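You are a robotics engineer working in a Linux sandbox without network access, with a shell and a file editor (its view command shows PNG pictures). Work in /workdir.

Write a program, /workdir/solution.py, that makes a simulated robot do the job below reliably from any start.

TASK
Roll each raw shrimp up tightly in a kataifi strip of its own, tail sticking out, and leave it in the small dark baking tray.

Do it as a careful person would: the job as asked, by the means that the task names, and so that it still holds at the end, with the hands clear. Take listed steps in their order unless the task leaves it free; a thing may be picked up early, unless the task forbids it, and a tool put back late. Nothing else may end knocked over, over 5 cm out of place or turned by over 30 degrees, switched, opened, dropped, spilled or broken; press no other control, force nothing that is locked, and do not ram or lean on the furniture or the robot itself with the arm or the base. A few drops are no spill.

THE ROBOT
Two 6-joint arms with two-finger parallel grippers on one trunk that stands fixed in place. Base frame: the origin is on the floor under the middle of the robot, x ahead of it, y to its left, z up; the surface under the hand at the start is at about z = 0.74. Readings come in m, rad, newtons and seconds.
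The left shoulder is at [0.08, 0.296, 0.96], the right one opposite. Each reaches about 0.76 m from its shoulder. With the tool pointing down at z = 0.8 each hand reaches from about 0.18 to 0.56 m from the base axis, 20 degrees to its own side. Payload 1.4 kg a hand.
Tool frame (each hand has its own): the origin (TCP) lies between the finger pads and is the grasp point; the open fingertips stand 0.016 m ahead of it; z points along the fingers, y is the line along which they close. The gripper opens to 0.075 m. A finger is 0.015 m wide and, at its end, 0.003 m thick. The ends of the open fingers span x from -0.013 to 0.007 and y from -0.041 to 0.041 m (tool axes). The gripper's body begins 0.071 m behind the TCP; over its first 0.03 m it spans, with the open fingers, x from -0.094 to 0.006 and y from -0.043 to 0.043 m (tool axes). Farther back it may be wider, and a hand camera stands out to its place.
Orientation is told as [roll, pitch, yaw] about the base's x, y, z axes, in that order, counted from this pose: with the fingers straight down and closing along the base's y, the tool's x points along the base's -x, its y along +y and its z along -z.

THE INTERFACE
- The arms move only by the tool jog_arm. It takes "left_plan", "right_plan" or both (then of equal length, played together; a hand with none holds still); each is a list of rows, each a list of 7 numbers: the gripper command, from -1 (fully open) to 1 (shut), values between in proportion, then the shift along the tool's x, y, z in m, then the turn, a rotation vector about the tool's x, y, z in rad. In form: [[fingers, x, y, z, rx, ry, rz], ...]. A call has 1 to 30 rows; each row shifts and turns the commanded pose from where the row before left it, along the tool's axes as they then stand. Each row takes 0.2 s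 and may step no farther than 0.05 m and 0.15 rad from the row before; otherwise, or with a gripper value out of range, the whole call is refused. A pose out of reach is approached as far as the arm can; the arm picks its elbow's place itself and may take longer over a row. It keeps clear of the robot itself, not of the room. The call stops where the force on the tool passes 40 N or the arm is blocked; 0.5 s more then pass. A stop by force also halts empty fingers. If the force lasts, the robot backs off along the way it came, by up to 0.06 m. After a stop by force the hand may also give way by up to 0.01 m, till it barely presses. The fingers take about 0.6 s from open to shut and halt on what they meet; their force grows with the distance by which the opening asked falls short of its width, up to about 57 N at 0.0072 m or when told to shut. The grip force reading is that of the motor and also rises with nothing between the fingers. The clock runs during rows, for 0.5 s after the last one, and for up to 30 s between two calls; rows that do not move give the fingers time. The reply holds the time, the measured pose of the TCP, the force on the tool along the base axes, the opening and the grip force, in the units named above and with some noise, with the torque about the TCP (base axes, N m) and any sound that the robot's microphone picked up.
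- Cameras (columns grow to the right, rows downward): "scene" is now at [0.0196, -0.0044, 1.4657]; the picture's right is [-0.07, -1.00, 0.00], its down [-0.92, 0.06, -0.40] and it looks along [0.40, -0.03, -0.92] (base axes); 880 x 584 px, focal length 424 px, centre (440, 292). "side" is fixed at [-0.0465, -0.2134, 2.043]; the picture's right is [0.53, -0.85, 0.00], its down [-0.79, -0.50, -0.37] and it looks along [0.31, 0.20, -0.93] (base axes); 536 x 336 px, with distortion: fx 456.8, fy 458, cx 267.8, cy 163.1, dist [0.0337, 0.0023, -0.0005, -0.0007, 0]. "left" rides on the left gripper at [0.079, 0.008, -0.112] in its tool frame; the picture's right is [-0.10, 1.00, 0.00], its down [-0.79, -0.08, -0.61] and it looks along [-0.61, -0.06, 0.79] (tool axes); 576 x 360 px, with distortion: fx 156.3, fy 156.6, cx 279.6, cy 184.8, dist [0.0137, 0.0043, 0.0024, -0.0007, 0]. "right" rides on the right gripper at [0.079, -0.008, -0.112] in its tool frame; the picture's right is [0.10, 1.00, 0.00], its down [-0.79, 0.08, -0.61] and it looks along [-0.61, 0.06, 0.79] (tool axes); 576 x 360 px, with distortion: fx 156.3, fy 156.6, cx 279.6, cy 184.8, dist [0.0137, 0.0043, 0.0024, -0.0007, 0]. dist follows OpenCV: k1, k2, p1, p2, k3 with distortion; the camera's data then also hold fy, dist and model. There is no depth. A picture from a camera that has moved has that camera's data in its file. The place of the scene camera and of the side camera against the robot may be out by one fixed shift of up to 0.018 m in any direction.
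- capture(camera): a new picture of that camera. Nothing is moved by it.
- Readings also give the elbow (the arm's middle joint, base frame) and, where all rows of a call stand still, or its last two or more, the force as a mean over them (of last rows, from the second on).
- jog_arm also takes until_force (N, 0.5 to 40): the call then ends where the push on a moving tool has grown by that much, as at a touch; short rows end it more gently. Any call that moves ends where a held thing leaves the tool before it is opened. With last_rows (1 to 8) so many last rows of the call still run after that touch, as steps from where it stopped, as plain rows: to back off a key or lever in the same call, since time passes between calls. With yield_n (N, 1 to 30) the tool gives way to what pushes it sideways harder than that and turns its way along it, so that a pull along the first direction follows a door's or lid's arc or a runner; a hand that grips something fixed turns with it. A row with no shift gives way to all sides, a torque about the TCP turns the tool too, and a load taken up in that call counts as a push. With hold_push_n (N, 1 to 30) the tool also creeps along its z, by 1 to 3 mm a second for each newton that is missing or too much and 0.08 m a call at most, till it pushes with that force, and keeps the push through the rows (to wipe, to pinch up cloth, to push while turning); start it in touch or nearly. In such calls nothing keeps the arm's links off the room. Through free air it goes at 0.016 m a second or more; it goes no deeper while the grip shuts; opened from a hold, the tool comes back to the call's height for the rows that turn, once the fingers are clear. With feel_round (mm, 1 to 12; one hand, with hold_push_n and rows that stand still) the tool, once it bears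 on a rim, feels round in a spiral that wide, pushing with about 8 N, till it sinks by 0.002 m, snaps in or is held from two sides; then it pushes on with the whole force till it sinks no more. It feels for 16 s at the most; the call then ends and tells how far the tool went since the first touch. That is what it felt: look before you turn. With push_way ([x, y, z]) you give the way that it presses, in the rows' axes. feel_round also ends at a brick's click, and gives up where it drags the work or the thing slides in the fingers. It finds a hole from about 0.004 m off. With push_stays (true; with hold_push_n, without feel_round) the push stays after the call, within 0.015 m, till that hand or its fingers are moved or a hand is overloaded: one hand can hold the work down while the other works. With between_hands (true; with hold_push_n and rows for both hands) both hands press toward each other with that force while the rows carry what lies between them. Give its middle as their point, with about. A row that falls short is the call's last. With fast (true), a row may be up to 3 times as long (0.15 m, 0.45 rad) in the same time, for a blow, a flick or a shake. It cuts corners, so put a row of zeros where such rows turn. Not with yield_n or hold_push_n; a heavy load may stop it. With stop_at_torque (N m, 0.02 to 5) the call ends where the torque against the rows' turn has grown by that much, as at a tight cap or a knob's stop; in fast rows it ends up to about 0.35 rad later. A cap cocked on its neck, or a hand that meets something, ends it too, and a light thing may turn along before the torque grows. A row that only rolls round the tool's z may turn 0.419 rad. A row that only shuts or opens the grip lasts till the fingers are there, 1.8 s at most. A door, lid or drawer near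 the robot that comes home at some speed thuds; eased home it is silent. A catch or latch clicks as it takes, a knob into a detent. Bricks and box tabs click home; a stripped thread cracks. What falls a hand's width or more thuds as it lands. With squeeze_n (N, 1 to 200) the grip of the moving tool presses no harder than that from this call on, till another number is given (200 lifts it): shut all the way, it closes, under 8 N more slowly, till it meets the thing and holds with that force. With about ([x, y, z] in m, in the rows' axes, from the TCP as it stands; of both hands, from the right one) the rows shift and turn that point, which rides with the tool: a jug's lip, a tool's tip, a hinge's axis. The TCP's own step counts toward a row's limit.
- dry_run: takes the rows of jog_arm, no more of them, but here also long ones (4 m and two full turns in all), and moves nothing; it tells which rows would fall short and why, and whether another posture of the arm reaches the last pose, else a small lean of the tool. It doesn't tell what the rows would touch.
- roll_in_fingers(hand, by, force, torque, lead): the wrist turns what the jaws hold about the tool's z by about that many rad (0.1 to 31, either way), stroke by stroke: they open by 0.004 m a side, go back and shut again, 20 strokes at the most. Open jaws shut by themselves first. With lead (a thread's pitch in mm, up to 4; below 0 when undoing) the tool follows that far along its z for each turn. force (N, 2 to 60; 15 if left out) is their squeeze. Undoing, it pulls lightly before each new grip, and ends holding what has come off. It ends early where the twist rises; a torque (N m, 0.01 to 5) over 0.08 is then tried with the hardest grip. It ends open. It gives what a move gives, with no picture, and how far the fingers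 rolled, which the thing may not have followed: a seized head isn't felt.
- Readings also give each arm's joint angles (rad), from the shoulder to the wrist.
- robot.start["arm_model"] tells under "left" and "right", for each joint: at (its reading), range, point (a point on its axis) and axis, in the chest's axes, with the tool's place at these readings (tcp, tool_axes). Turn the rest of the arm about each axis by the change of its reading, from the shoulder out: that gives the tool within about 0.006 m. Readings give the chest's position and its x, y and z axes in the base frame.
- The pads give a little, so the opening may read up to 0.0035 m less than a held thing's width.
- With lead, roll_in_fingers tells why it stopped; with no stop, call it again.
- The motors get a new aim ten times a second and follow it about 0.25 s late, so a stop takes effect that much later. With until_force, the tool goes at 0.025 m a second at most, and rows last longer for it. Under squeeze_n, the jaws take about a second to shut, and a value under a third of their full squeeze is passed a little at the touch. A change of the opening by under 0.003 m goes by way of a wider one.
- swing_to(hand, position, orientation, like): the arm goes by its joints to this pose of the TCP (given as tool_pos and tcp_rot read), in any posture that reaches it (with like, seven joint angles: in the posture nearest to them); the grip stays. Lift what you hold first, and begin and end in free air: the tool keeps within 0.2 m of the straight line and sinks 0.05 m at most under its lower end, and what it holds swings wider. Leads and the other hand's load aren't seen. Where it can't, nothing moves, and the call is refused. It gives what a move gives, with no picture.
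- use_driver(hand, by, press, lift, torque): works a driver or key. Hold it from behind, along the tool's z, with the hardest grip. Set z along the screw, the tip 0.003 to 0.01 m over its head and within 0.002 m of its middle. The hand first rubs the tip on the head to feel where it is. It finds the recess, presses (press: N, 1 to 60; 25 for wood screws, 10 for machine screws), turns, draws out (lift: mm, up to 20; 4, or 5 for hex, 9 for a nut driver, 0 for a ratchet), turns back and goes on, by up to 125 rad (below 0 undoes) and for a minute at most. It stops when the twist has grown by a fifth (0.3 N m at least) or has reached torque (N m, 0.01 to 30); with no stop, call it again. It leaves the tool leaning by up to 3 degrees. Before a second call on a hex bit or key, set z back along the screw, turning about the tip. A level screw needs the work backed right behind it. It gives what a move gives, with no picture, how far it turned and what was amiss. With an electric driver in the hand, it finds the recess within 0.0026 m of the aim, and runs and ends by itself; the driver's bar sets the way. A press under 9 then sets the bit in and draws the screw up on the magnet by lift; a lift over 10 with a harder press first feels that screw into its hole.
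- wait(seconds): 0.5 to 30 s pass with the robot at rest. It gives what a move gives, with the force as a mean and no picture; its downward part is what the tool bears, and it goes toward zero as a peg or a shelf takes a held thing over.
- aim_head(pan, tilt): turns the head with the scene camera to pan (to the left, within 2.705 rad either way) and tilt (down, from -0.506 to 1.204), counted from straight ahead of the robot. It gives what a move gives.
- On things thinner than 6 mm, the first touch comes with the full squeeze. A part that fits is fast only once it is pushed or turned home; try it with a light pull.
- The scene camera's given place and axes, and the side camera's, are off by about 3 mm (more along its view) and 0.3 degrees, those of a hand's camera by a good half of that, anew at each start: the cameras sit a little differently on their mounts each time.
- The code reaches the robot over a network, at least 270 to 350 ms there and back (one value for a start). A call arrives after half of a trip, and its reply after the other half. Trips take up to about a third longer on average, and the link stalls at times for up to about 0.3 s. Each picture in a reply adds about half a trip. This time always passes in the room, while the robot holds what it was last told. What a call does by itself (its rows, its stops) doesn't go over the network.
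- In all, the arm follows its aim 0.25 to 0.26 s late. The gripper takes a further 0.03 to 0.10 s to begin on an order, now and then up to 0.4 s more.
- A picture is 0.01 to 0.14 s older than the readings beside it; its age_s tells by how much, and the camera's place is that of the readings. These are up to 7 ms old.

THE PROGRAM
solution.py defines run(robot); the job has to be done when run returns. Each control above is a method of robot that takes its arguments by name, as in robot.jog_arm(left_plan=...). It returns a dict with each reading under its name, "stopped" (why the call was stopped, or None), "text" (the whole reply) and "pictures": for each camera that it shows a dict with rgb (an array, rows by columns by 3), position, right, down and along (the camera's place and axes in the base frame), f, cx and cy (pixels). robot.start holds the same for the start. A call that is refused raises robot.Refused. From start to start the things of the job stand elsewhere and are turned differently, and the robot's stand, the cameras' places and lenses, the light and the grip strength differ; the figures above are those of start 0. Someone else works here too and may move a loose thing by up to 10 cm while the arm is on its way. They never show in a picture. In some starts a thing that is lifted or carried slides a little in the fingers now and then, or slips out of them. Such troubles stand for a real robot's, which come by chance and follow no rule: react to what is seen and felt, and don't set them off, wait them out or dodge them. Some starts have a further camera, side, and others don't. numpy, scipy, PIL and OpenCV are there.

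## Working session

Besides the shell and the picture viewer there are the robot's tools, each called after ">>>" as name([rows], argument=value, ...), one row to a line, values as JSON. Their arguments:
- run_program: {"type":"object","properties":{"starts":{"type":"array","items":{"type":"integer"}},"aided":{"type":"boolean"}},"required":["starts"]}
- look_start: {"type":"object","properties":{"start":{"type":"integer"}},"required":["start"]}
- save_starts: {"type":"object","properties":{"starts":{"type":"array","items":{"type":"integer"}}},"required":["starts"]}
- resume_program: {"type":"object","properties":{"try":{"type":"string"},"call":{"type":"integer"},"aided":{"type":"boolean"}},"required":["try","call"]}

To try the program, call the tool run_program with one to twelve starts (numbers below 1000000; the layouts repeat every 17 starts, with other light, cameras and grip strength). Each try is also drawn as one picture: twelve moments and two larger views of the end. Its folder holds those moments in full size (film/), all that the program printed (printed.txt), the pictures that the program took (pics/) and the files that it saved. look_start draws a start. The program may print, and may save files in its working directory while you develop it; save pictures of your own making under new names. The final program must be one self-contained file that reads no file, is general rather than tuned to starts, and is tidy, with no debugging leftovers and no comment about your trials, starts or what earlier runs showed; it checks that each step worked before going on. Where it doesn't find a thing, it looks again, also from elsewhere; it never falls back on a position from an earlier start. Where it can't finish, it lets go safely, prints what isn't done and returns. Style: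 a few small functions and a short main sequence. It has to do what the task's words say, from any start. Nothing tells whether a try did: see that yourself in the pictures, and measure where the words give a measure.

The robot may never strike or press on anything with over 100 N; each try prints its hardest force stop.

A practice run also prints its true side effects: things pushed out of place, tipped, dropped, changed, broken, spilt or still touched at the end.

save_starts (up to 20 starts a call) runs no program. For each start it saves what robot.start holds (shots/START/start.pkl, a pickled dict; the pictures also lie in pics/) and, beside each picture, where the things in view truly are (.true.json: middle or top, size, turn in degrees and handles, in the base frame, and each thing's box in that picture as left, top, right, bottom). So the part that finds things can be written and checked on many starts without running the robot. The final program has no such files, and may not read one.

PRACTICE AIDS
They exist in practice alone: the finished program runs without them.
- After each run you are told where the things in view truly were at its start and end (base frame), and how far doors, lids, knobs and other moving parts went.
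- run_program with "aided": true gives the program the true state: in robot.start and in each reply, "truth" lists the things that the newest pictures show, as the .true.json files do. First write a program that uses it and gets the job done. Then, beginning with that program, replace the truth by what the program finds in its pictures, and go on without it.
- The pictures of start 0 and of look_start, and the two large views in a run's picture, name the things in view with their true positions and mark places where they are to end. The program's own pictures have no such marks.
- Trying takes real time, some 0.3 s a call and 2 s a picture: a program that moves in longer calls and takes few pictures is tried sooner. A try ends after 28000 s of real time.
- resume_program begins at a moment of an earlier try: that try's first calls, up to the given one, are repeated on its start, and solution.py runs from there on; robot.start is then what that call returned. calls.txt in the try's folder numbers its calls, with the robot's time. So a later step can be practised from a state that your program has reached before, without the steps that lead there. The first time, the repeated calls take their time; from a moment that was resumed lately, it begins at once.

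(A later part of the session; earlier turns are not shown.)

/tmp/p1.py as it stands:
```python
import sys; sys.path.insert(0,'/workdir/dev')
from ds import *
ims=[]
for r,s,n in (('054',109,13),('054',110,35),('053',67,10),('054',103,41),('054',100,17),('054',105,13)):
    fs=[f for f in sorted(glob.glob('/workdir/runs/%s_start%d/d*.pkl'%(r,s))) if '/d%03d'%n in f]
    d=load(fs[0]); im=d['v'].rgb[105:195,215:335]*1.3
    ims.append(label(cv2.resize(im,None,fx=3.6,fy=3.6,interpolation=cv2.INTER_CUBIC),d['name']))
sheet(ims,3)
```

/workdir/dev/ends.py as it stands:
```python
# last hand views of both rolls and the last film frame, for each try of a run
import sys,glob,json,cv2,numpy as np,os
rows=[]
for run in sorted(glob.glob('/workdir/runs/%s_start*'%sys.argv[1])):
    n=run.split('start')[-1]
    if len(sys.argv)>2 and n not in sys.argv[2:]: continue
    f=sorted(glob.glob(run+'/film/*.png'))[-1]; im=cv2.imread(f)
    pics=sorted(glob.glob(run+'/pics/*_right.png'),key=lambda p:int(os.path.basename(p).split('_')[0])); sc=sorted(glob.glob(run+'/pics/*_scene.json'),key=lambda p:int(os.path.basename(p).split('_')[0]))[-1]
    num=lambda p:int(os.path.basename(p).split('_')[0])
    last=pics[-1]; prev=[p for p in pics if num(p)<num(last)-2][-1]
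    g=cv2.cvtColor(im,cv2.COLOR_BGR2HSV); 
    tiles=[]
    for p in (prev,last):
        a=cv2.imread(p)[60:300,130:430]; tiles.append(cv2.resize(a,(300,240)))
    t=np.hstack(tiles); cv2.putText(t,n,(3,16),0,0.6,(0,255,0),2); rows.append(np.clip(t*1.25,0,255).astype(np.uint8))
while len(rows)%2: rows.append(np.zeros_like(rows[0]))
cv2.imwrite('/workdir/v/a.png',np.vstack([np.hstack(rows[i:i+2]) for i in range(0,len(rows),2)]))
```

>>> run_program(starts=[216,221,222,223,224,225,226,227,230,231,235,245], aided=true)

```text
start 216: the program ran to its end; ended at 796 s after 419 calls; force stops 0; side effects: none; picture: runs/060_start216/film.png
truly, at the start (base frame, m): small dark baking tray top [0.44, -0.185, 0.744], turned -90.0 degrees; buttered kataifi strip middle [0.413, 0.173, 0.763], its own corners [[0.298, 0.193, 0.761], [0.297, 0.153, 0.761], [0.528, 0.155, 0.763], [0.529, 0.191, 0.763]], 100% lying open; buttered kataifi strip middle [0.412, 0.043, 0.763], its own corners [[0.296, 0.063, 0.761], [0.298, 0.026, 0.761], [0.525, 0.023, 0.763], [0.528, 0.062, 0.763]], 100% lying open; straightened raw shrimp middle [0.524, 0.391, 0.75], turned -124.0 degrees; straightened raw shrimp middle [0.39, 0.378, 0.755], turned -96.0 degrees; pastry board middle [0.443, 0.108, 0.751], turned -91.0 degrees; blue shrimp dish middle [0.356, 0.381, 0.746], turned -92.0 degrees; small dark baking tray middle [0.44, -0.185, 0.747], turned -90.0 degrees
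truly, at the end (base frame, m): small dark baking tray top [0.439, -0.192, 0.744], turned -89.0 degrees; buttered kataifi strip middle [0.46, -0.128, 0.761], its own corners [[0.43, -0.119, 0.746], [0.47, -0.126, 0.745], [0.479, -0.133, 0.77], [0.444, -0.133, 0.773]], 24% lying open; buttered kataifi strip middle [0.407, -0.257, 0.76], its own corners [[0.421, -0.241, 0.745], [0.385, -0.249, 0.745], [0.385, -0.27, 0.756], [0.407, -0.243, 0.756]], 20% lying open; straightened raw shrimp middle [0.393, -0.26, 0.765], turned 3.0 degrees; straightened raw shrimp middle [0.478, -0.131, 0.76], turned -179.0 degrees; blue shrimp dish middle [0.356, 0.381, 0.746], turned -92.0 degrees; small dark baking tray middle [0.439, -0.192, 0.747], turned -89.0 degrees; pastry board middle [0.443, 0.108, 0.751], turned -91.0 degrees; sealed dough carton middle [0.7, -0.278, 0.765], turned -94.0 degrees

start 221: the program ran to its end; ended at 714 s after 389 calls; force stops 0; side effects: none; picture: runs/060_start221/film.png
truly, at the start (base frame, m): small dark baking tray top [0.34, -0.235, 0.744], turned -90.0 degrees; buttered kataifi strip middle [0.333, 0.093, 0.763], its own corners [[0.219, 0.114, 0.761], [0.218, 0.074, 0.761], [0.449, 0.074, 0.763], [0.449, 0.109, 0.763]], 100% lying open; buttered kataifi strip middle [0.331, -0.037, 0.763], its own corners [[0.216, -0.017, 0.761], [0.217, -0.054, 0.761], [0.445, -0.058, 0.763], [0.448, -0.019, 0.763]], 100% lying open; straightened raw shrimp middle [0.297, 0.328, 0.755], turned -34.0 degrees; straightened raw shrimp middle [0.473, 0.328, 0.75], turned -76.0 degrees; pastry board middle [0.363, 0.027, 0.751], turned -91.0 degrees; blue shrimp dish middle [0.289, 0.304, 0.746], turned -83.0 degrees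; small dark baking tray middle [0.34, -0.235, 0.747], turned -90.0 degrees; recipe leaflet middle [0.612, 0.05, 0.873], turned -89.0 degrees
truly, at the end (base frame, m): small dark baking tray top [0.34, -0.237, 0.744], turned -90.0 degrees; buttered kataifi strip middle [0.386, -0.176, 0.76], its own corners [[0.361, -0.184, 0.745], [0.401, -0.19, 0.748], [0.406, -0.168, 0.766], [0.373, -0.165, 0.758]], 23% lying open; buttered kataifi strip middle [0.309, -0.3, 0.762], its own corners [[0.335, -0.304, 0.747], [0.298, -0.303, 0.745], [0.294, -0.306, 0.773], [0.333, -0.308, 0.771]], 21% lying open; straightened raw shrimp middle [0.286, -0.298, 0.76], turned 5.0 degrees; straightened raw shrimp middle [0.361, -0.178, 0.762], turned -1.0 degrees; blue shrimp dish middle [0.289, 0.304, 0.746], turned -83.0 degrees; small dark baking tray middle [0.34, -0.237, 0.747], turned -90.0 degrees; sealed dough carton middle [0.6, -0.328, 0.765], turned -94.0 degrees; pastry board middle [0.363, 0.027, 0.751], turned -91.0 degrees

start 222: the program ran to its end; ended at 812 s after 422 calls; force stops 0; side effects: none; picture: runs/060_start222/film.png
truly, at the start (base frame, m): small dark baking tray top [0.49, -0.285, 0.744], turned -90.0 degrees; buttered kataifi strip middle [0.483, 0.05, 0.763], its own corners [[0.368, 0.068, 0.761], [0.368, 0.028, 0.761], [0.599, 0.034, 0.763], [0.598, 0.07, 0.763]], 100% lying open; buttered kataifi strip middle [0.484, -0.08, 0.763], its own corners [[0.368, -0.062, 0.761], [0.371, -0.099, 0.761], [0.598, -0.097, 0.763], [0.6, -0.058, 0.763]], 100% lying open; straightened raw shrimp middle [0.324, 0.179, 0.75], turned -88.0 degrees; straightened raw shrimp middle [0.537, 0.289, 0.755], turned -134.0 degrees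; pastry board middle [0.515, -0.015, 0.751], turned -89.0 degrees; small dark baking tray middle [0.49, -0.285, 0.747], turned -90.0 degrees; blue shrimp dish middle [0.536, 0.257, 0.746], turned -112.0 degrees
truly, at the end (base frame, m): small dark baking tray top [0.489, -0.286, 0.744], turned -90.0 degrees; buttered kataifi strip middle [0.509, -0.225, 0.759], its own corners [[0.481, -0.238, 0.745], [0.521, -0.24, 0.745], [0.527, -0.214, 0.764], [0.497, -0.221, 0.75]], 24% lying open; buttered kataifi strip middle [0.459, -0.351, 0.76], its own corners [[0.485, -0.332, 0.745], [0.449, -0.342, 0.745], [0.435, -0.369, 0.759], [0.469, -0.358, 0.755]], 25% lying open; straightened raw shrimp middle [0.439, -0.357, 0.763], turned 19.0 degrees; straightened raw shrimp middle [0.53, -0.224, 0.76], turned -173.0 degrees; small dark baking tray middle [0.489, -0.286, 0.747], turned -90.0 degrees; blue shrimp dish middle [0.536, 0.257, 0.746], turned -112.0 degrees

start 223: the program ran to its end; ended at 888 s after 462 calls; force stops 0; side effects: none; picture: runs/060_start223/film.png
truly, at the start (base frame, m): small dark baking tray top [0.49, -0.385, 0.744], turned -90.0 degrees; buttered kataifi strip middle [0.463, -0.051, 0.763], its own corners [[0.349, -0.026, 0.761], [0.347, -0.066, 0.761], [0.577, -0.074, 0.763], [0.579, -0.038, 0.763]], 100% lying open; buttered kataifi strip middle [0.457, -0.181, 0.763], its own corners [[0.342, -0.156, 0.761], [0.342, -0.194, 0.761], [0.569, -0.205, 0.763], [0.573, -0.166, 0.763]], 100% lying open; straightened raw shrimp middle [0.664, 0.167, 0.75], turned -136.0 degrees; straightened raw shrimp middle [0.418, 0.185, 0.755], turned 17.0 degrees; blue shrimp dish middle [0.434, 0.151, 0.746],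 turned -98.0 degrees; pastry board middle [0.491, -0.117, 0.751], turned -93.0 degrees; small dark baking tray middle [0.49, -0.385, 0.747], turned -90.0 degrees
truly, at the end (base frame, m): small dark baking tray top [0.491, -0.392, 0.744], turned -89.0 degrees; buttered kataifi strip middle [0.535, -0.33, 0.763], its own corners [[0.522, -0.315, 0.769], [0.562, -0.312, 0.767], [0.552, -0.339, 0.768], [0.52, -0.326, 0.773]], 24% lying open; buttered kataifi strip middle [0.463, -0.459, 0.762], its own corners [[0.492, -0.468, 0.75], [0.455, -0.47, 0.747], [0.44, -0.463, 0.773], [0.48, -0.46, 0.775]], 22% lying open; straightened raw shrimp middle [0.508, -0.334, 0.759], turned 8.0 degrees; straightened raw shrimp middle [0.438, -0.458, 0.76], turned 5.0 degrees; blue shrimp dish middle [0.434, 0.151, 0.746], turned -98.0 degrees; small dark baking tray middle [0.491, -0.392, 0.747], turned -89.0 degrees

start 224: the program ran to its end; ended at 734 s after 389 calls; force stops 0; side effects: none; picture: runs/060_start224/film.png
truly, at the start (base frame, m): small dark baking tray top [0.39, -0.235, 0.744], turned -90.0 degrees; buttered kataifi strip middle [0.331, 0.101, 0.763], its own corners [[0.218, 0.131, 0.761], [0.214, 0.091, 0.761], [0.445, 0.074, 0.763], [0.448, 0.109, 0.763]], 100% lying open; buttered kataifi strip middle [0.319, -0.028, 0.763], its own corners [[0.206, 0.001, 0.761], [0.204, -0.036, 0.761], [0.431, -0.057, 0.763], [0.437, -0.018, 0.763]], 100% lying open; straightened raw shrimp middle [0.261, 0.316, 0.755], turned 139.0 degrees; straightened raw shrimp middle [0.376, 0.314, 0.755], turned 96.0 degrees; pastry board middle [0.356, 0.033, 0.751], turned -95.0 degrees; blue shrimp dish middle [0.304, 0.334, 0.746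], turned -88.0 degrees; small dark baking tray middle [0.39, -0.235, 0.747], turned -90.0 degrees; recipe leaflet middle [0.666, 0.046, 0.873], turned -91.0 degrees
truly, at the end (base frame, m): small dark baking tray top [0.388, -0.242, 0.744], turned -89.0 degrees; buttered kataifi strip middle [0.41, -0.176, 0.759], its own corners [[0.384, -0.193, 0.745], [0.424, -0.193, 0.745], [0.427, -0.164, 0.763], [0.391, -0.166, 0.761]], 22% lying open; buttered kataifi strip middle [0.335, -0.303, 0.761], its own corners [[0.361, -0.292, 0.746], [0.324, -0.291, 0.748], [0.31, -0.313, 0.758], [0.344, -0.31, 0.75]], 23% lying open; straightened raw shrimp middle [0.356, -0.304, 0.763], turned 176.0 degrees; straightened raw shrimp middle [0.425, -0.179, 0.762], turned -176.0 degrees; blue shrimp dish middle [0.302, 0.333, 0.746], turned -88.0 degrees; small dark baking tray middle [0.388, -0.242, 0.747], turned -89.0 degrees; sealed dough carton middle [0.65, -0.328, 0.765], turned -94.0 degrees; pastry board middle [0.356, 0.033, 0.751], turned -95.0 degrees

start 225: the program ran to its end; ended at 722 s after 387 calls; force stops 0; side effects: none; picture: runs/060_start225/film.png
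truly, at the start (base frame, m): small dark baking tray top [0.39, -0.285, 0.744], turned -90.0 degrees; buttered kataifi strip middle [0.345, 0.072, 0.763], its own corners [[0.231, 0.097, 0.761], [0.229, 0.057, 0.761], [0.459, 0.049, 0.763], [0.461, 0.085, 0.763]], 100% lying open; buttered kataifi strip middle [0.338, -0.058, 0.763], its own corners [[0.224, -0.033, 0.761], [0.224, -0.071, 0.761], [0.451, -0.082, 0.763], [0.455, -0.043, 0.763]], 100% lying open; straightened raw shrimp middle [0.513, 0.231, 0.75], turned 90.0 degrees; straightened raw shrimp middle [0.391, 0.283, 0.755], turned -66.0 degrees; pastry board middle [0.372, 0.005, 0.751], turned -93.0 degrees; blue shrimp dish middle [0.383, 0.312, 0.746], turned -96.0 degrees; small dark baking tray middle [0.39, -0.285, 0.747], turned -90.0 degrees; recipe leaflet middle [0.655, 0.033, 0.873], turned -91.0 degrees
truly, at the end (base frame, m): small dark baking tray top [0.389, -0.293, 0.744], turned -90.0 degrees; buttered kataifi strip middle [0.445, -0.231, 0.761], its own corners [[0.428, -0.241, 0.745], [0.468, -0.248, 0.745], [0.458, -0.222, 0.761], [0.428, -0.233, 0.749]], 22% lying open; buttered kataifi strip middle [0.362, -0.358, 0.76], its own corners [[0.392, -0.34, 0.745], [0.355, -0.346, 0.745], [0.337, -0.375, 0.759], [0.376, -0.367, 0.759]], 28% lying open; straightened raw shrimp middle [0.331, -0.36, 0.762], turned 10.0 degrees; straightened raw shrimp middle [0.417, -0.225, 0.763], turned -14.0 degrees; blue shrimp dish middle [0.383, 0.312, 0.746], turned -96.0 degrees; small dark baking tray middle [0.389, -0.293, 0.747], turned -90.0 degrees; sealed dough carton middle [0.65, -0.378, 0.765], turned -94.0 degrees; pastry board middle [0.372, 0.005, 0.751], turned -93.0 degrees

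start 226: the program ran to its end; ended at 819 s after 437 calls; force stops 0; side effects: none; picture: runs/060_start226/film.png
truly, at the start (base frame, m): small dark baking tray top [0.44, -0.335, 0.744], turned -90.0 degrees; buttered kataifi strip middle [0.381, 0.023, 0.763], its own corners [[0.271, 0.061, 0.761], [0.264, 0.022, 0.761], [0.492, -0.013, 0.763], [0.498, 0.023, 0.763]], 100% lying open; buttered kataifi strip middle [0.36, -0.105, 0.763], its own corners [[0.249, -0.067, 0.761], [0.245, -0.104, 0.761], [0.469, -0.142, 0.763], [0.477, -0.104, 0.763]], 100% lying open; straightened raw shrimp middle [0.41, 0.221, 0.755], turned -42.0 degrees; straightened raw shrimp middle [0.53, 0.255, 0.75], turned 73.0 degrees; blue shrimp dish middle [0.367, 0.244, 0.746], turned -90.0 degrees; pastry board middle [0.401, -0.046, 0.751], turned -100.0 degrees; small dark baking tray middle [0.44, -0.335, 0.747], turned -90.0 degrees; recipe leaflet middle [0.713, 0.026, 0.873], turned -89.0 degrees
truly, at the end (base frame, m): small dark baking tray top [0.439, -0.34, 0.744], turned -90.0 degrees; buttered kataifi strip middle [0.489, -0.274, 0.761], its own corners [[0.46, -0.277, 0.745], [0.499, -0.284, 0.745], [0.511, -0.263, 0.77], [0.477, -0.263, 0.759]], 25% lying open; buttered kataifi strip middle [0.411, -0.402, 0.759], its own corners [[0.441, -0.404, 0.745], [0.404, -0.405, 0.745], [0.384, -0.409, 0.765], [0.421, -0.411, 0.764]], 26% lying open; straightened raw shrimp middle [0.469, -0.278, 0.762], turned 0.0 degrees; straightened raw shrimp middle [0.386, -0.4, 0.76], turned 6.0 degrees; blue shrimp dish middle [0.367, 0.244, 0.746], turned -90.0 degrees; small dark baking tray middle [0.439, -0.34, 0.747], turned -90.0 degrees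; pastry board middle [0.401, -0.046, 0.751], turned -100.0 degrees

start 227: the program ran to its end; ended at 799 s after 407 calls; force stops 0; side effects: none; picture: runs/060_start227/film.png
truly, at the start (base frame, m): small dark baking tray top [0.44, -0.335, 0.744], turned -90.0 degrees; buttered kataifi strip middle [0.383, -0.012, 0.763], its own corners [[0.268, 0.004, 0.761], [0.269, -0.036, 0.761], [0.499, -0.025, 0.763], [0.498, 0.011, 0.763]], 100% lying open; buttered kataifi strip middle [0.388, -0.141, 0.763], its own corners [[0.271, -0.127, 0.761], [0.275, -0.164, 0.761], [0.502, -0.156, 0.763], [0.503, -0.117, 0.763]], 100% lying open; straightened raw shrimp middle [0.428, 0.214, 0.755], turned 86.0 degrees; straightened raw shrimp middle [0.466, 0.187, 0.755], turned -100.0 degrees; blue shrimp dish middle [0.402, 0.21, 0.746], turned -97.0 degrees; pastry board middle [0.417, -0.076, 0.751], turned -88.0 degrees; small dark baking tray middle [0.44, -0.335, 0.747], turned -90.0 degrees; recipe leaflet middle [0.697, 0.074, 0.873], turned -87.0 degrees
truly, at the end (base frame, m): small dark baking tray top [0.439, -0.34, 0.744], turned -89.0 degrees; buttered kataifi strip middle [0.465, -0.276, 0.763], its own corners [[0.442, -0.261, 0.757], [0.481, -0.26, 0.752], [0.481, -0.287, 0.765], [0.451, -0.27, 0.773]], 21% lying open; buttered kataifi strip middle [0.382, -0.406, 0.76], its own corners [[0.399, -0.39, 0.745], [0.363, -0.398, 0.745], [0.356, -0.419, 0.769], [0.39, -0.412, 0.751]], 25% lying open; straightened raw shrimp middle [0.485, -0.277, 0.758], turned -177.0 degrees; straightened raw shrimp middle [0.397, -0.401, 0.762], turned -178.0 degrees; blue shrimp dish middle [0.403, 0.21, 0.746], turned -97.0 degrees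; small dark baking tray middle [0.439, -0.34, 0.747], turned -89.0 degrees; pastry board middle [0.417, -0.076, 0.751], turned -88.0 degrees

start 230: the program ran to its end; ended at 776 s after 408 calls; force stops 0; side effects: none; picture: runs/060_start230/film.png
truly, at the start (base frame, m): small dark baking tray top [0.39, -0.335, 0.744], turned -90.0 degrees; buttered kataifi strip middle [0.373, -0.002, 0.763], its own corners [[0.257, 0.017, 0.761], [0.257, -0.024, 0.761], [0.488, -0.018, 0.763], [0.488, 0.018, 0.763]], 100% lying open; buttered kataifi strip middle [0.374, -0.132, 0.763], its own corners [[0.258, -0.114, 0.761], [0.26, -0.151, 0.761], [0.487, -0.149, 0.763], [0.489, -0.11, 0.763]], 100% lying open; straightened raw shrimp middle [0.265, 0.213, 0.75], turned 89.0 degrees; straightened raw shrimp middle [0.537, 0.231, 0.75], turned 84.0 degrees; pastry board middle [0.404, -0.067, 0.751], turned -90.0 degrees; blue shrimp dish middle [0.39, 0.22, 0.746], turned -90.0 degrees; small dark baking tray middle [0.39, -0.335, 0.747], turned -90.0 degrees; recipe leaflet middle [0.656, -0.063, 0.873], turned -91.0 degrees
truly, at the end (base frame, m): small dark baking tray top [0.39, -0.346, 0.744], turned -89.0 degrees; buttered kataifi strip middle [0.416, -0.28, 0.76], its own corners [[0.386, -0.293, 0.745], [0.426, -0.297, 0.748], [0.429, -0.267, 0.762], [0.394, -0.272, 0.756]], 25% lying open; buttered kataifi strip middle [0.361, -0.411, 0.763], its own corners [[0.393, -0.421, 0.75], [0.356, -0.424, 0.75], [0.334, -0.416, 0.771], [0.362, -0.417, 0.773]], 25% lying open; straightened raw shrimp middle [0.437, -0.28, 0.761], turned -172.0 degrees; straightened raw shrimp middle [0.333, -0.41, 0.761], turned 5.0 degrees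; small dark baking tray middle [0.39, -0.346, 0.747], turned -89.0 degrees; blue shrimp dish middle [0.39, 0.22, 0.746], turned -90.0 degrees; sealed dough carton middle [0.65, -0.428, 0.765], turned -94.0 degrees; pastry board middle [0.404, -0.067, 0.751], turned -90.0 degrees

start 231: the program ran to its end; ended at 739 s after 393 calls; force stops 0; side effects: none; picture: runs/060_start231/film.png
truly, at the start (base frame, m): small dark baking tray top [0.39, -0.335, 0.744], turned -90.0 degrees; buttered kataifi strip middle [0.318, 0.009, 0.763], its own corners [[0.201, 0.02, 0.761], [0.204, -0.02, 0.761], [0.434, -0.001, 0.763], [0.432, 0.035, 0.763]], 100% lying open; buttered kataifi strip middle [0.326, -0.121, 0.763], its own corners [[0.21, -0.11, 0.761], [0.214, -0.147, 0.761], [0.441, -0.132, 0.763], [0.441, -0.093, 0.763]], 100% lying open; straightened raw shrimp middle [0.255, 0.18, 0.75], turned -62.0 degrees; straightened raw shrimp middle [0.569, 0.24, 0.75], turned -107.0 degrees; blue shrimp dish middle [0.39, 0.22, 0.746], turned -90.0 degrees; small dark baking tray middle [0.39, -0.335, 0.747], turned -90.0 degrees; pastry board middle [0.353, -0.054, 0.751], turned -86.0 degrees; recipe leaflet middle [0.617, -0.04, 0.873], turned -91.0 degrees; sealed dough carton middle [0.65, -0.428, 0.765], turned -94.0 degrees
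truly, at the end (base frame, m): small dark baking tray top [0.39, -0.337, 0.744], turned -89.0 degrees; buttered kataifi strip middle [0.413, -0.281, 0.76], its own corners [[0.393, -0.281, 0.745], [0.433, -0.278, 0.745], [0.427, -0.273, 0.767], [0.394, -0.275, 0.754]], 24% lying open; buttered kataifi strip middle [0.366, -0.401, 0.759], its own corners [[0.405, -0.406, 0.745], [0.369, -0.411, 0.749], [0.341, -0.415, 0.758], [0.374, -0.413, 0.76]], 34% lying open; straightened raw shrimp middle [0.336, -0.401, 0.76], turned 12.0 degrees; straightened raw shrimp middle [0.43, -0.284, 0.76], turned -172.0 degrees; small dark baking tray middle [0.39, -0.337, 0.747], turned -89.0 degrees; blue shrimp dish middle [0.39, 0.22, 0.746], turned -90.0 degrees; sealed dough carton middle [0.65, -0.428, 0.765], turned -94.0 degrees; pastry board middle [0.353, -0.054, 0.751], turned -86.0 degrees

start 235: the program ran to its end; ended at 709 s after 375 calls; force stops 0; side effects: none; picture: runs/060_start235/film.png
truly, at the start (base frame, m): small dark baking tray top [0.39, -0.335, 0.744], turned -90.0 degrees; buttered kataifi strip middle [0.327, 0.032, 0.763], its own corners [[0.211, 0.043, 0.761], [0.213, 0.003, 0.761], [0.443, 0.023, 0.763], [0.441, 0.059, 0.763]], 100% lying open; buttered kataifi strip middle [0.336, -0.097, 0.763], its own corners [[0.219, -0.087, 0.761], [0.224, -0.124, 0.761], [0.451, -0.108, 0.763], [0.45, -0.069, 0.763]], 100% lying open; straightened raw shrimp middle [0.348, 0.24, 0.756], turned -36.0 degrees; straightened raw shrimp middle [0.47, 0.279, 0.755], turned 113.0 degrees; blue shrimp dish middle [0.416, 0.266, 0.746], turned -117.0 degrees; pastry board middle [0.362, -0.03, 0.751], turned -86.0 degrees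; small dark baking tray middle [0.39, -0.335, 0.747], turned -90.0 degrees; recipe leaflet middle [0.653, 0.016, 0.873], turned -88.0 degrees
truly, at the end (base frame, m): small dark baking tray top [0.39, -0.329, 0.744], turned -90.0 degrees; buttered kataifi strip middle [0.407, -0.273, 0.759], its own corners [[0.38, -0.271, 0.745], [0.42, -0.273, 0.745], [0.43, -0.263, 0.762], [0.398, -0.266, 0.752]], 24% lying open; buttered kataifi strip middle [0.362, -0.392, 0.759], its own corners [[0.389, -0.373, 0.745], [0.353, -0.384, 0.745], [0.338, -0.406, 0.747], [0.374, -0.393, 0.751]], 28% lying open; straightened raw shrimp middle [0.337, -0.394, 0.76], turned 12.0 degrees; straightened raw shrimp middle [0.428, -0.277, 0.76], turned -177.0 degrees; small dark baking tray middle [0.39, -0.329, 0.747], turned -90.0 degrees; blue shrimp dish middle [0.417, 0.266, 0.746], turned -118.0 degrees; sealed dough carton middle [0.65, -0.428, 0.765], turned -94.0 degrees; pastry board middle [0.362, -0.031, 0.751], turned -86.0 degrees

start 245: the program ran to its end; ended at 852 s after 428 calls; force stops 0; side effects: none; picture: runs/060_start245/film.png
truly, at the start (base frame, m): small dark baking tray top [0.49, -0.385, 0.744], turned -90.0 degrees; buttered kataifi strip middle [0.439, -0.016, 0.763], its own corners [[0.325, 0.013, 0.761], [0.322, -0.027, 0.761], [0.552, -0.042, 0.763], [0.555, -0.006, 0.763]], 100% lying open; buttered kataifi strip middle [0.428, -0.145, 0.763], its own corners [[0.314, -0.117, 0.761], [0.314, -0.154, 0.761], [0.54, -0.172, 0.763], [0.545, -0.134, 0.763]], 100% lying open; straightened raw shrimp middle [0.498, 0.246, 0.756], turned -158.0 degrees; straightened raw shrimp middle [0.368, 0.177, 0.75], turned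 135.0 degrees; pastry board middle [0.464, -0.083, 0.751], turned -95.0 degrees; blue shrimp dish middle [0.529, 0.192, 0.746], turned -85.0 degrees; small dark baking tray middle [0.49, -0.385, 0.747], turned -90.0 degrees
truly, at the end (base frame, m): small dark baking tray top [0.491, -0.389, 0.744], turned -91.0 degrees; buttered kataifi strip middle [0.545, -0.325, 0.758], its own corners [[0.512, -0.336, 0.745], [0.553, -0.335, 0.745], [0.577, -0.311, 0.757], [0.547, -0.318, 0.754]], 32% lying open; buttered kataifi strip middle [0.438, -0.454, 0.76], its own corners [[0.455, -0.444, 0.745], [0.418, -0.448, 0.745], [0.408, -0.463, 0.768], [0.443, -0.462, 0.752]], 25% lying open; straightened raw shrimp middle [0.546, -0.331, 0.761], turned 7.0 degrees; straightened raw shrimp middle [0.457, -0.452, 0.762], turned 175.0 degrees; small dark baking tray middle [0.491, -0.389, 0.747], turned -91.0 degrees; blue shrimp dish middle [0.529, 0.192, 0.746], turned -85.0 degrees; pastry board middle [0.464, -0.083, 0.751], turned -95.0 degrees
```

```bash
cd /workdir; python3 dev/ends.py 060; for f in runs/060_*/log.txt; do echo "== ${f:14:3}: $(grep -E '^pick|^laid|STOP|REJECT|MISSED|STUCK|NONE|FAR|BOWS' $f | sed -E 's/^pick (l|r)[a-z]* \[[^]]*\] floor/p\1/; s/^laid (\[[^]]*\]|None).*/L\1/; s/STOP.*left the tool.*/SLIP/; s/ +/ /g; s/\.\]/]/; s/REJECT.*/REJ/' | cut -c1-70 | tr '\n' '|')"; echo "    $(grep -E '^c w|^t[0-9]|^check' $f | sed -E 's/^c w(\S+) s\S+ (l[0-9]+) r\S+ T g\S+ z\S+ a\S+ (L-?[0-9]+),[0-9]+ (i\S+) (o\S+) y(\S+)/\2\3\5y\6/; s/^t[0-9]+/#/' | tr '\n' ' ')"; done
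```

```text
== 216: pl -3.9 z6.5 w20.8 w20.8|pl 1.0 z4.8 w21.3 w21.3|L[76. -3]|pl 0.5 z6.2 w21.3 w21.3|pl 1.0 z4.9 w21.0 w21.0|L[72. -2]|
    l149L147o-17y0 l141L141o-8y-1 l126L125o-10y-3 l104L100o-11y0 l69L61o-10y2 l31L30o-10y4 l22L13o-10y3 # l170L147o-10y3 l171L107o2y9 l77L73o-6y1 l42L39o1y2 l20L-9o7y1 # check l20L14o-10y3 
== 221: pl 0.3 z6.2 w20.6 w20.6|pr 1.0 z5.7 w20.7 w20.7|L[74. 3]|pl -5.7 z7.5 w20.6 w20.6|pl 1.0 z5.3 w21.1 w21.1|L[74. -6]|
    l152L146o-6y3 l110L105o-14y-4 l85L82o-2y-1 l58L54o6y5 l19L11o8y2 l19L-8o9y5 # l149L144o3y4 l108L100o13y10 l78L72o4y6 l47L41o-0y2 l14L9o-1y0 # check l20L-7o9y6 
== 222: pl -4.3 z5.8 w20.7 w20.7|pr 1.0 z4.7 w20.7 w20.7|L[75. 0]|pl -1.3 z5.8 w21.3 w21.3|pl 1.0 z4.0 w21.3 w21.3|L[75. 1]|
    l151L147o12y8 l121L122o11y7 l89L85o10y4 l60L56o11y6 l36L35o8y12 l26L23o14y11 l21L13o12y20 # l167L148o2y3 l166L112o-2y4 l163L70o2y6 l32L31o6y10 l17L13o10y7 # check l20L13o12y20 
== 223: pl -3.2 z12.0 w20.8 SLIP|pl 0.4 z6.0 w20.8 w20.8|pr 1.0 z2.8 w21.3 w21.3|L[75. 1]|pl -3.3 z13.2 w19.5 w19.5|pr 1.0 z5.5 w19.0 w19.0|L[83. 2]|pr -1.0 z4.6 w20.3 w20.5|L[76. 1]|
    l151L145o0y2 l114L110o14y6 l81L76o7y-1 l53L47o12y2 l22L7o15y8 l21L-15o14y4 # l159L143o-0y2 l111L98o-7y-9 l77L69o26y17 l46L39o21y8 l24L-6o15y-1 l25L-18o16y-10 # check l20L-13o13y4 
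== 224: pl 4.6 z6.5 w20.4 w20.4|pr 1.0 z5.0 w21.3 w21.3|L[73. -0]|pl -0.4 z7.3 w23.5 z9.1 w23.5 z11.0 w20.4 w20.4|pl 1.0 z5.4 w20.4 w20.4|L[75. 2]|
    l158L149o-13y-1 l141L136o-3y4 l109L105o3y9 l89L82o-12y1 l45L38o-7y5 l17L11o-7y5 # l148L146o-10y-1 l116L113o-10y5 l83L81o-4y3 l53L51o-4y7 l19L13o1y3 # check l16L11o-7y5 
== 225: pl -2.2 z6.4 w20.8 w20.8|pr 1.0 z4.8 w20.5 w20.5|L[75. 5]|pl 2.6 z6.3 w20.8 w20.8|pl 1.0 z5.1 w21.1 w21.1|L[79. -1]|MISSED 0|
    l143L142o17y7 l106L107o10y2 l80L78o20y6 l46L46o24y10 l19L13o24y9 # l147L142o15y6 l112L107o36y18 l108L105o4y3 l100L97o26y12 l81L73o13y4 l43L37o12y3 l19L14o14y14 # check l17L13o24y10 
== 226: pl -6.4 z6.8 w20.7 w20.7|pr 1.0 z4.8 w20.7 w20.7|L[73. 1]|pl -1.4 z6.3 w0.0 w0.0|pl -0.8 z7.0 w20.7 w20.7|pl 1.0 z5.8 w21.1 w21.1|L[75. -1]|
    l151L147o3y4 l138L137o19y7 l102L100o19y5 l72L71o16y2 l43L42o13y4 l24L20o17y10 l18L-7o15y6 # l151L145o-15y-3 l115L110o-6y1 l80L80o-2y3 l51L46o-6y3 l20L3o-10y-0 # check l19L-7o15y6 
== 227: pl 4.7 z7.4 w20.8 w20.8|pr 1.0 z4.7 w21.1 w21.1|L[75. 2]|pl -2.3 z7.2 w21.4 w21.4|pr 1.0 z4.8 w20.8 w20.8|L[74. 2]|
    l153L144o-21y-5 l113L109o-17y-2 l83L80o-8y5 l52L48o-5y1 l21L9o-5y-2 # l152L148o-11y1 l113L108o-2y2 l75L72o2y5 l44L40o-0y2 l25L4o0y3 l19L-18o2y3 # check l19L8o-5y-2 
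== 230: pl -5.8 z6.9 w21.1 w21.1|pr 1.0 z4.9 w20.6 w20.8|L[73. 4]|pl -2.4 z6.5 w21.2 w21.2|pr 1.0 z5.1 w20.6 w20.8|L[78. 2]|
    l148L143o10y6 l118L111o19y7 l71L69o19y9 l43L39o17y6 l22L7o18y12 l22L-15o19y5 # l170L144o-23y-4 l161L108o-4y4 l164L78o2y4 l53L50o4y6 l17L12o12y8 # check l20L-15o19y5 
== 231: pl -5.1 z7.3 w20.5 w20.5|pr 1.0 z4.8 w21.4 w21.4|L[73. 1]|pl -8.2 z8.6 w20.5 w20.5|pl 1.0 z6.1 w20.8 w20.8|L[80. 2]|
    l152L146o7y-1 l111L105o38y10 l64L62o29y6 l46L42o30y8 l22L5o31y19 l23L-12o27y12 # l166L138o-19y-1 l161L102o-11y4 l162L68o-8y5 l47L44o-9y4 l20L-7o-5y8 # check l28L-11o27y13 
== 235: pl -1.4 z6.1 w25.9 z8.3 w24.2 z11.0 w20.9 w20.9|pr 1.0 z5.7 w20.6 w20.6|L[75. 2]|pl 5.0 z6.8 w20.6 w20.6|pl 1.0 z5.3 w20.6 w20.6|L[77. 2]|
    l142L140o2y3 l109L104o21y8 l71L71o15y3 l42L41o18y7 l19L11o15y13 # l159L138o-2y2 l151L98o-4y4 l151L61o3y7 l39L38o5y4 l21L-6o7y2 # check l18L11o15y13 
== 245: pl -6.4 z6.3 w20.5 w20.5|pr 1.0 z4.8 w20.7 w20.7|L[78. 1]|pl 1.7 z5.3 w20.7 w20.7|SLIP|pr 1.0 z4.7 w20.9 w20.7|L[79. 6]|
    l150L142o-30y-6 l121L118o-17y0 l90L84o-9y2 l58L56o-3y4 l21L17o-1y6 l20L4o-0y4 # l143L136o-47y-7 l108L104o-29y-5 l97L84o-29y-6 l83L73o-14y9 l58L55o-27y2 l24L9o-35y-7 l20L9o-35y-10 # check l21L4o-0y4 
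```

View /workdir/v/a.png

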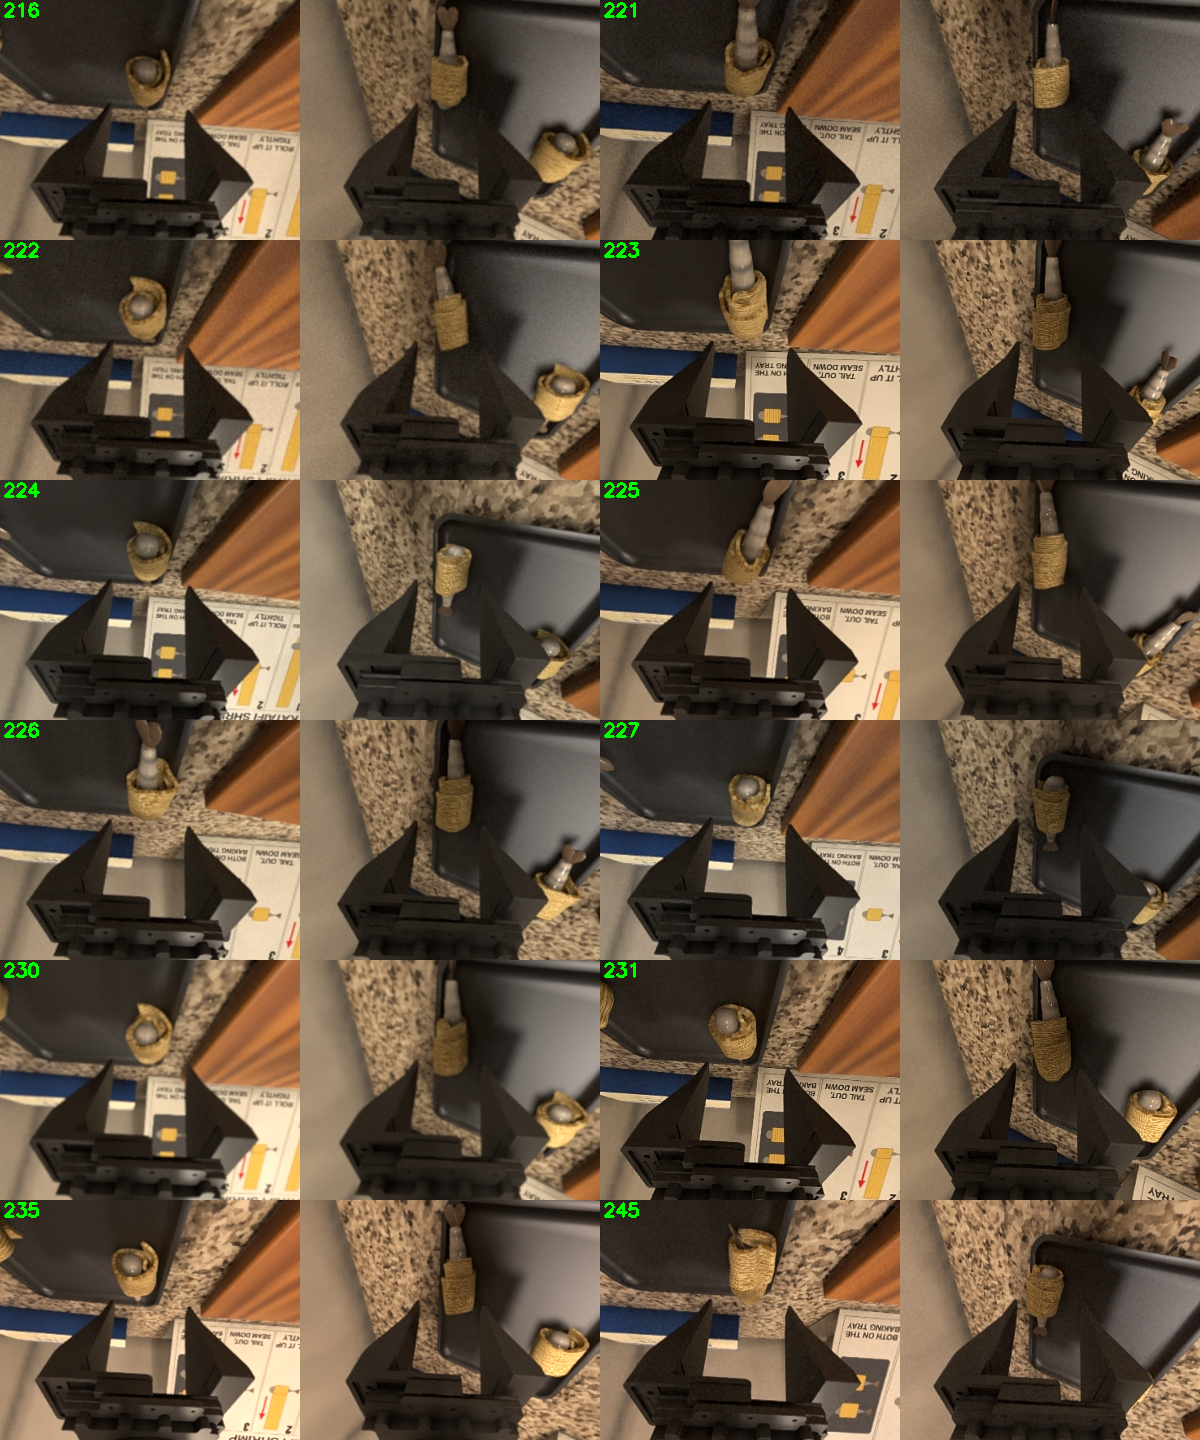

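```bash
cd /workdir; ls dev; wc -l dev/p?.py; cat runs/060_start245/log.txt | cut -c1-220 | head -150
```

```text
an1.py
an2.py
an3.py
an4.py
an5.py
b.sh
brief.py
cal1.py
cal2.py
cal3.py
cal4.py
cal5.py
cam.py
common.py
dbg.py
drift.py
drift2.py
ds.py
e1.py
e2.py
e3.py
ed.py
empty.py
ends.py
fake.py
fin.py
fit.py
flip.py
flip2.py
folds.py
ft.py
ft2.py
ft3.py
helix.py
inc.py
lay.py
lays.py
lg.sh
lib0.py
mont.py
moved.py
old
old10
old11
old12
old13
old2
old3
old4
old5
old6
old7
old8
old9
over.py
p0_head.py
p1_arm.py
p2_see.py
p3_roll.py
pin.py
probe.py
reach.py
reach2.py
reach3.py
reach4.py
reach5.py
reach6.py
see.sh
show.py
shr.py
snaps.py
stub.py
t.sh
t1.py
t_fold.py
t_hand.py
t_ho.py
t_lean.py
t_loose.py
t_pose.py
t_sc2.py
t_scene.py
t_shr.py
t_shr2.py
t_shr3.py
t_wall.py
t_wall2.py
t_wall3.py
tab.py
tidy059.py
tilt.py
top.py
v1.py
v2.py
v3.py
v4.py
variant.txt
wall2.py
wallerr.py
wallpic.py
x1.py
x2.py
xf.py
xp.py
xps.py
xs.py
xv.py
cal left 570 [-0.2  0.2  0.5  3.2  1.2 -1.3] [ 2.2 -3.1 -1.2] high 2.7 [0.26 0.3  4.46]
cal right 538 [-0.6 -0.1 -0.   1.1 -0.8  0.3] [ 5.8 -3.1 -0.2] high 0.9 [0.24 0.29 4.42]
draw right by 110 W1.9 [-30.  85.  30.   5.]
drawn [103.   0.]
lane [[7.0, -7.0, 1.0], [171.0, -9.0, -83.0]] t113
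pick left [-84.   0.  10.] floor -6.4 z6.3 w20.5 w20.5
z0.1 F1 s-2,8,14.0 n231 | z55.5 F-0 s-5,9,10.0 n231
pick right [-2.  0. 10.] floor 1.0 z4.8 w20.7 w20.7
z0.1 F1 s-8,8,16.0 n184 | z50.0 F-3 s-7,8,12.0 n184
laid [78.  1.] w75 tip78,62 s85,-5,12 y3 a82 r77 o-0 L87,-2,-83
again [ 3. -1.] -3.0
pinch floor -0.2
held right -6 0 over0 W3.8 w4 tip19,3 s86,-7,12 y3 a84 r64 o-0 L86,-3,-83
wrapped 40 W3.6 S3 w4 tip90,40 s86,-7,13 y0 a200 r33 o4 L86,-3,-83
folded w75 tip77,61 s86,-7,13 y1 a271 r21 o7 L86,-3,-83
tray floor -0.5
carry right [-15. -15.   0.  42.  10.] floor 0.6
pinched w26 tip3,7 s8,-3,12 y-1 a272 r15 o6 L83,-6,-85
over w26 tip15,24 s28,14,28 y-4 a336 r19 o4 L131,-21,14
down w26 tip-5,18 s9,13,21 y-3 a334 r17 o4 L137,-20,4
left w60 tip23,40 s4,10,14 y4 a297 r12 o7 L142,-17,4
lean 0
c w-0 s0,-12 l150 r13.5 T g13 z14 a297 L142,4 i6 o-30 y-6
  rode 22 w31 tip22,13 s24,14,15 y-2 a20 r11 o9 L122,-16,4
  back w25 tip18,16 s32,6,17 y-4 a61 r14 o8 L112,-19,4
c w-1 s14,-3 l121 r13.4 T g22 z16 a37 L118,4 i8 o-17 y0
  rode 21 w31 tip26,14 s35,7,13 y0 a156 r15 o7 L92,-16,4
  back w28 tip20,17 s32,5,15 y-1 a219 r13 o8 L77,-11,4
c w+1 s7,-7 l90 r15.1 T g21 z14 a167 L84,4 i8 o-9 y2
  rode 24 w34 tip26,14 s30,14,15 y-4 a246 r14 o7 L63,-11,4
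  back w28 tip20,16 s31,7,19 y-2 a306 r16 o7 L46,-8,3
c w+0 s10,-8 l58 r15.2 T g18 z16 a272 L56,3 i9 o-3 y4
  rode 24 w34 tip25,15 s28,9,20 y-4 a332 r12 o10 L37,1,3
  back w30 tip21,17 s36,6,21 y-6 a45 r13 o11 L13,-1,1
c w+0 s18,-9 l21 r15.8 T g29 z19 a39 L17,2 i9 o-1 y6
  rode 12 w36 tip13,16 s21,14,18 y-6 a71 r12 o12 L8,-0,1
  back w32 tip21,19 s34,7,23 y-5 a103 r11 o12 L-4,1,3
c w+0 s9,-8 l20 r17.2 T g24 z18 a81 L4,1 i10 o-0 y4
t421
draw right by 110 W1.9 [-30.  85.  30.   5.]
drawn [105.   2.]
lane [[6.0, -8.0, 1.0], [185.0, -8.0, -74.0]] t458
pick left [20.  0. 10.] floor 1.7 z5.3 w20.7 w20.7
STOP left stopped in row 14 (left hand): the held thing left the tool; the commanded pose is now the []
pick right [10.  0. 10.] floor 1.0 z4.7 w20.9 w20.7
z0.4 F1 s-10,3,17.0 n195 | z48.7 F-2 s-10,3,13.0 n195
laid [79.  6.] w75 tip79,61 s88,2,13 y1 a81 r80 o-6 L101,-5,-74
again [ 3. -1.] -3.0
pinch floor 1.3
held right -6 5 over0 W4.2 w4 tip18,5 s88,-1,13 y1 a83 r70 o-1 L101,-5,-74
wrapped 40 W4.0 S3 w4 tip93,39 s88,-1,13 y1 a198 r30 o7 L101,-5,-74
folded w75 tip77,60 s88,-1,13 y1 a286 r24 o9 L101,-5,-74
tray floor -0.9
carry left [-10.   0. -35. -10.  10.] floor -0.9
pinched w26 tip4,7 s7,-4,14 y0 a282 r21 o5 L99,-12,-73
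over w25 tip14,24 s7,0,31 y4 a299 r19 o7 L156,-23,2
down w25 tip3,11 s-4,1,19 y4 a298 r20 o7 L160,-19,2
left w60 tip-5,49 s2,2,12 y-2 a293 r18 o6 L153,-21,2
carry right [-15. -15. -35.  42.  15.] floor 3.7
pinched w25 tip3,8 s-2,-1,8 y-2 a290 r19 o3 L148,-22,-1
over w25 tip15,28 s12,0,29 y-1 a347 r20 o4 L129,-31,15
down w25 tip-4,17 s-7,-2,19 y-3 a336 r17 o5 L138,-30,5
left w60 tip22,43 s-5,-1,13 y6 a299 r16 o3 L135,-31,5
lean 15
c w+0 s11,8 l143 r13.5 T g19 z12 a299 L136,4 i1 o-47 y-7
  rode 22 w31 tip23,17 s16,-14,16 y2 a33 r16 o1 L114,-32,5
  back w27 tip19,19 s15,-9,19 y0 a106 r15 o0 L97,-22,5
c w+0 s12,3 l108 r14.7 T g19 z13 a92 L104,4 i1 o-29 y-5
  rode 24 w34 tip23,16 s10,-9,13 y4 a142 r22 o-3 L87,-22,5
  back w26 tip20,17 s17,-4,17 y-9 a205 r18 o-4 L71,-22,5
c w+1 s-3,15 l97 r14.0 T g14 z16 a165 L84,4 i-4 o-29 y-6
  rode 22 w32 tip20,16 s4,-26,15 y-18 a126 r17 o3 L72,-20,4
  back w24 tip19,16 s11,-14,28 y-14 a183 r9 o1 L69,-28,4
c w+1 s1,-12 l83 r13.3 T g18 z17 a163 L73,3 i0 o-14 y9
  rode 21 w31 tip20,14 s8,2,16 y-7 a243 r14 o-2 L59,-26,4
  back w27 tip18,18 s13,-5,22 y-1 a312 r14 o-2 L48,-28,4
c w-2 s13,-10 l58 r14.8 T g19 z21 a284 L55,3 i-2 o-27 y2
  rode 24 w33 tip29,19 s27,1,19 y-1 a7 r15 o-3 L32,-30,5
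  back w26 tip19,17 s12,-7,16 y3 a82 r15 o-3 L7,-33,2
c w+6 s0,-21 l24 r13.6 T g19 z17 a74 L9,1 i-2 o-35 y-7
  rode 10 w31 tip10,18 s-4,14,17 y11 a49 r13 o-4 L16,-32,2
  back w24 tip18,19 s12,-4,17 y3 a76 r15 o-4 L8,-33,2
c w-1 s11,-9 l20 r14.1 T g23 z17 a68 L9,1 i-3 o-35 y-10
t837
check
lean 0
c w-4 s9,-9 l21 r16.5 T g23 z18 a81 L4,1 i9 o-0 y4wc: 'dev/p?.py': No such file or directory
```

```bash
cd /workdir/dev; cat p0.py p1.py
```

```text
cat: p0.py: No such file or directory
cat: p1.py: No such file or directory
```

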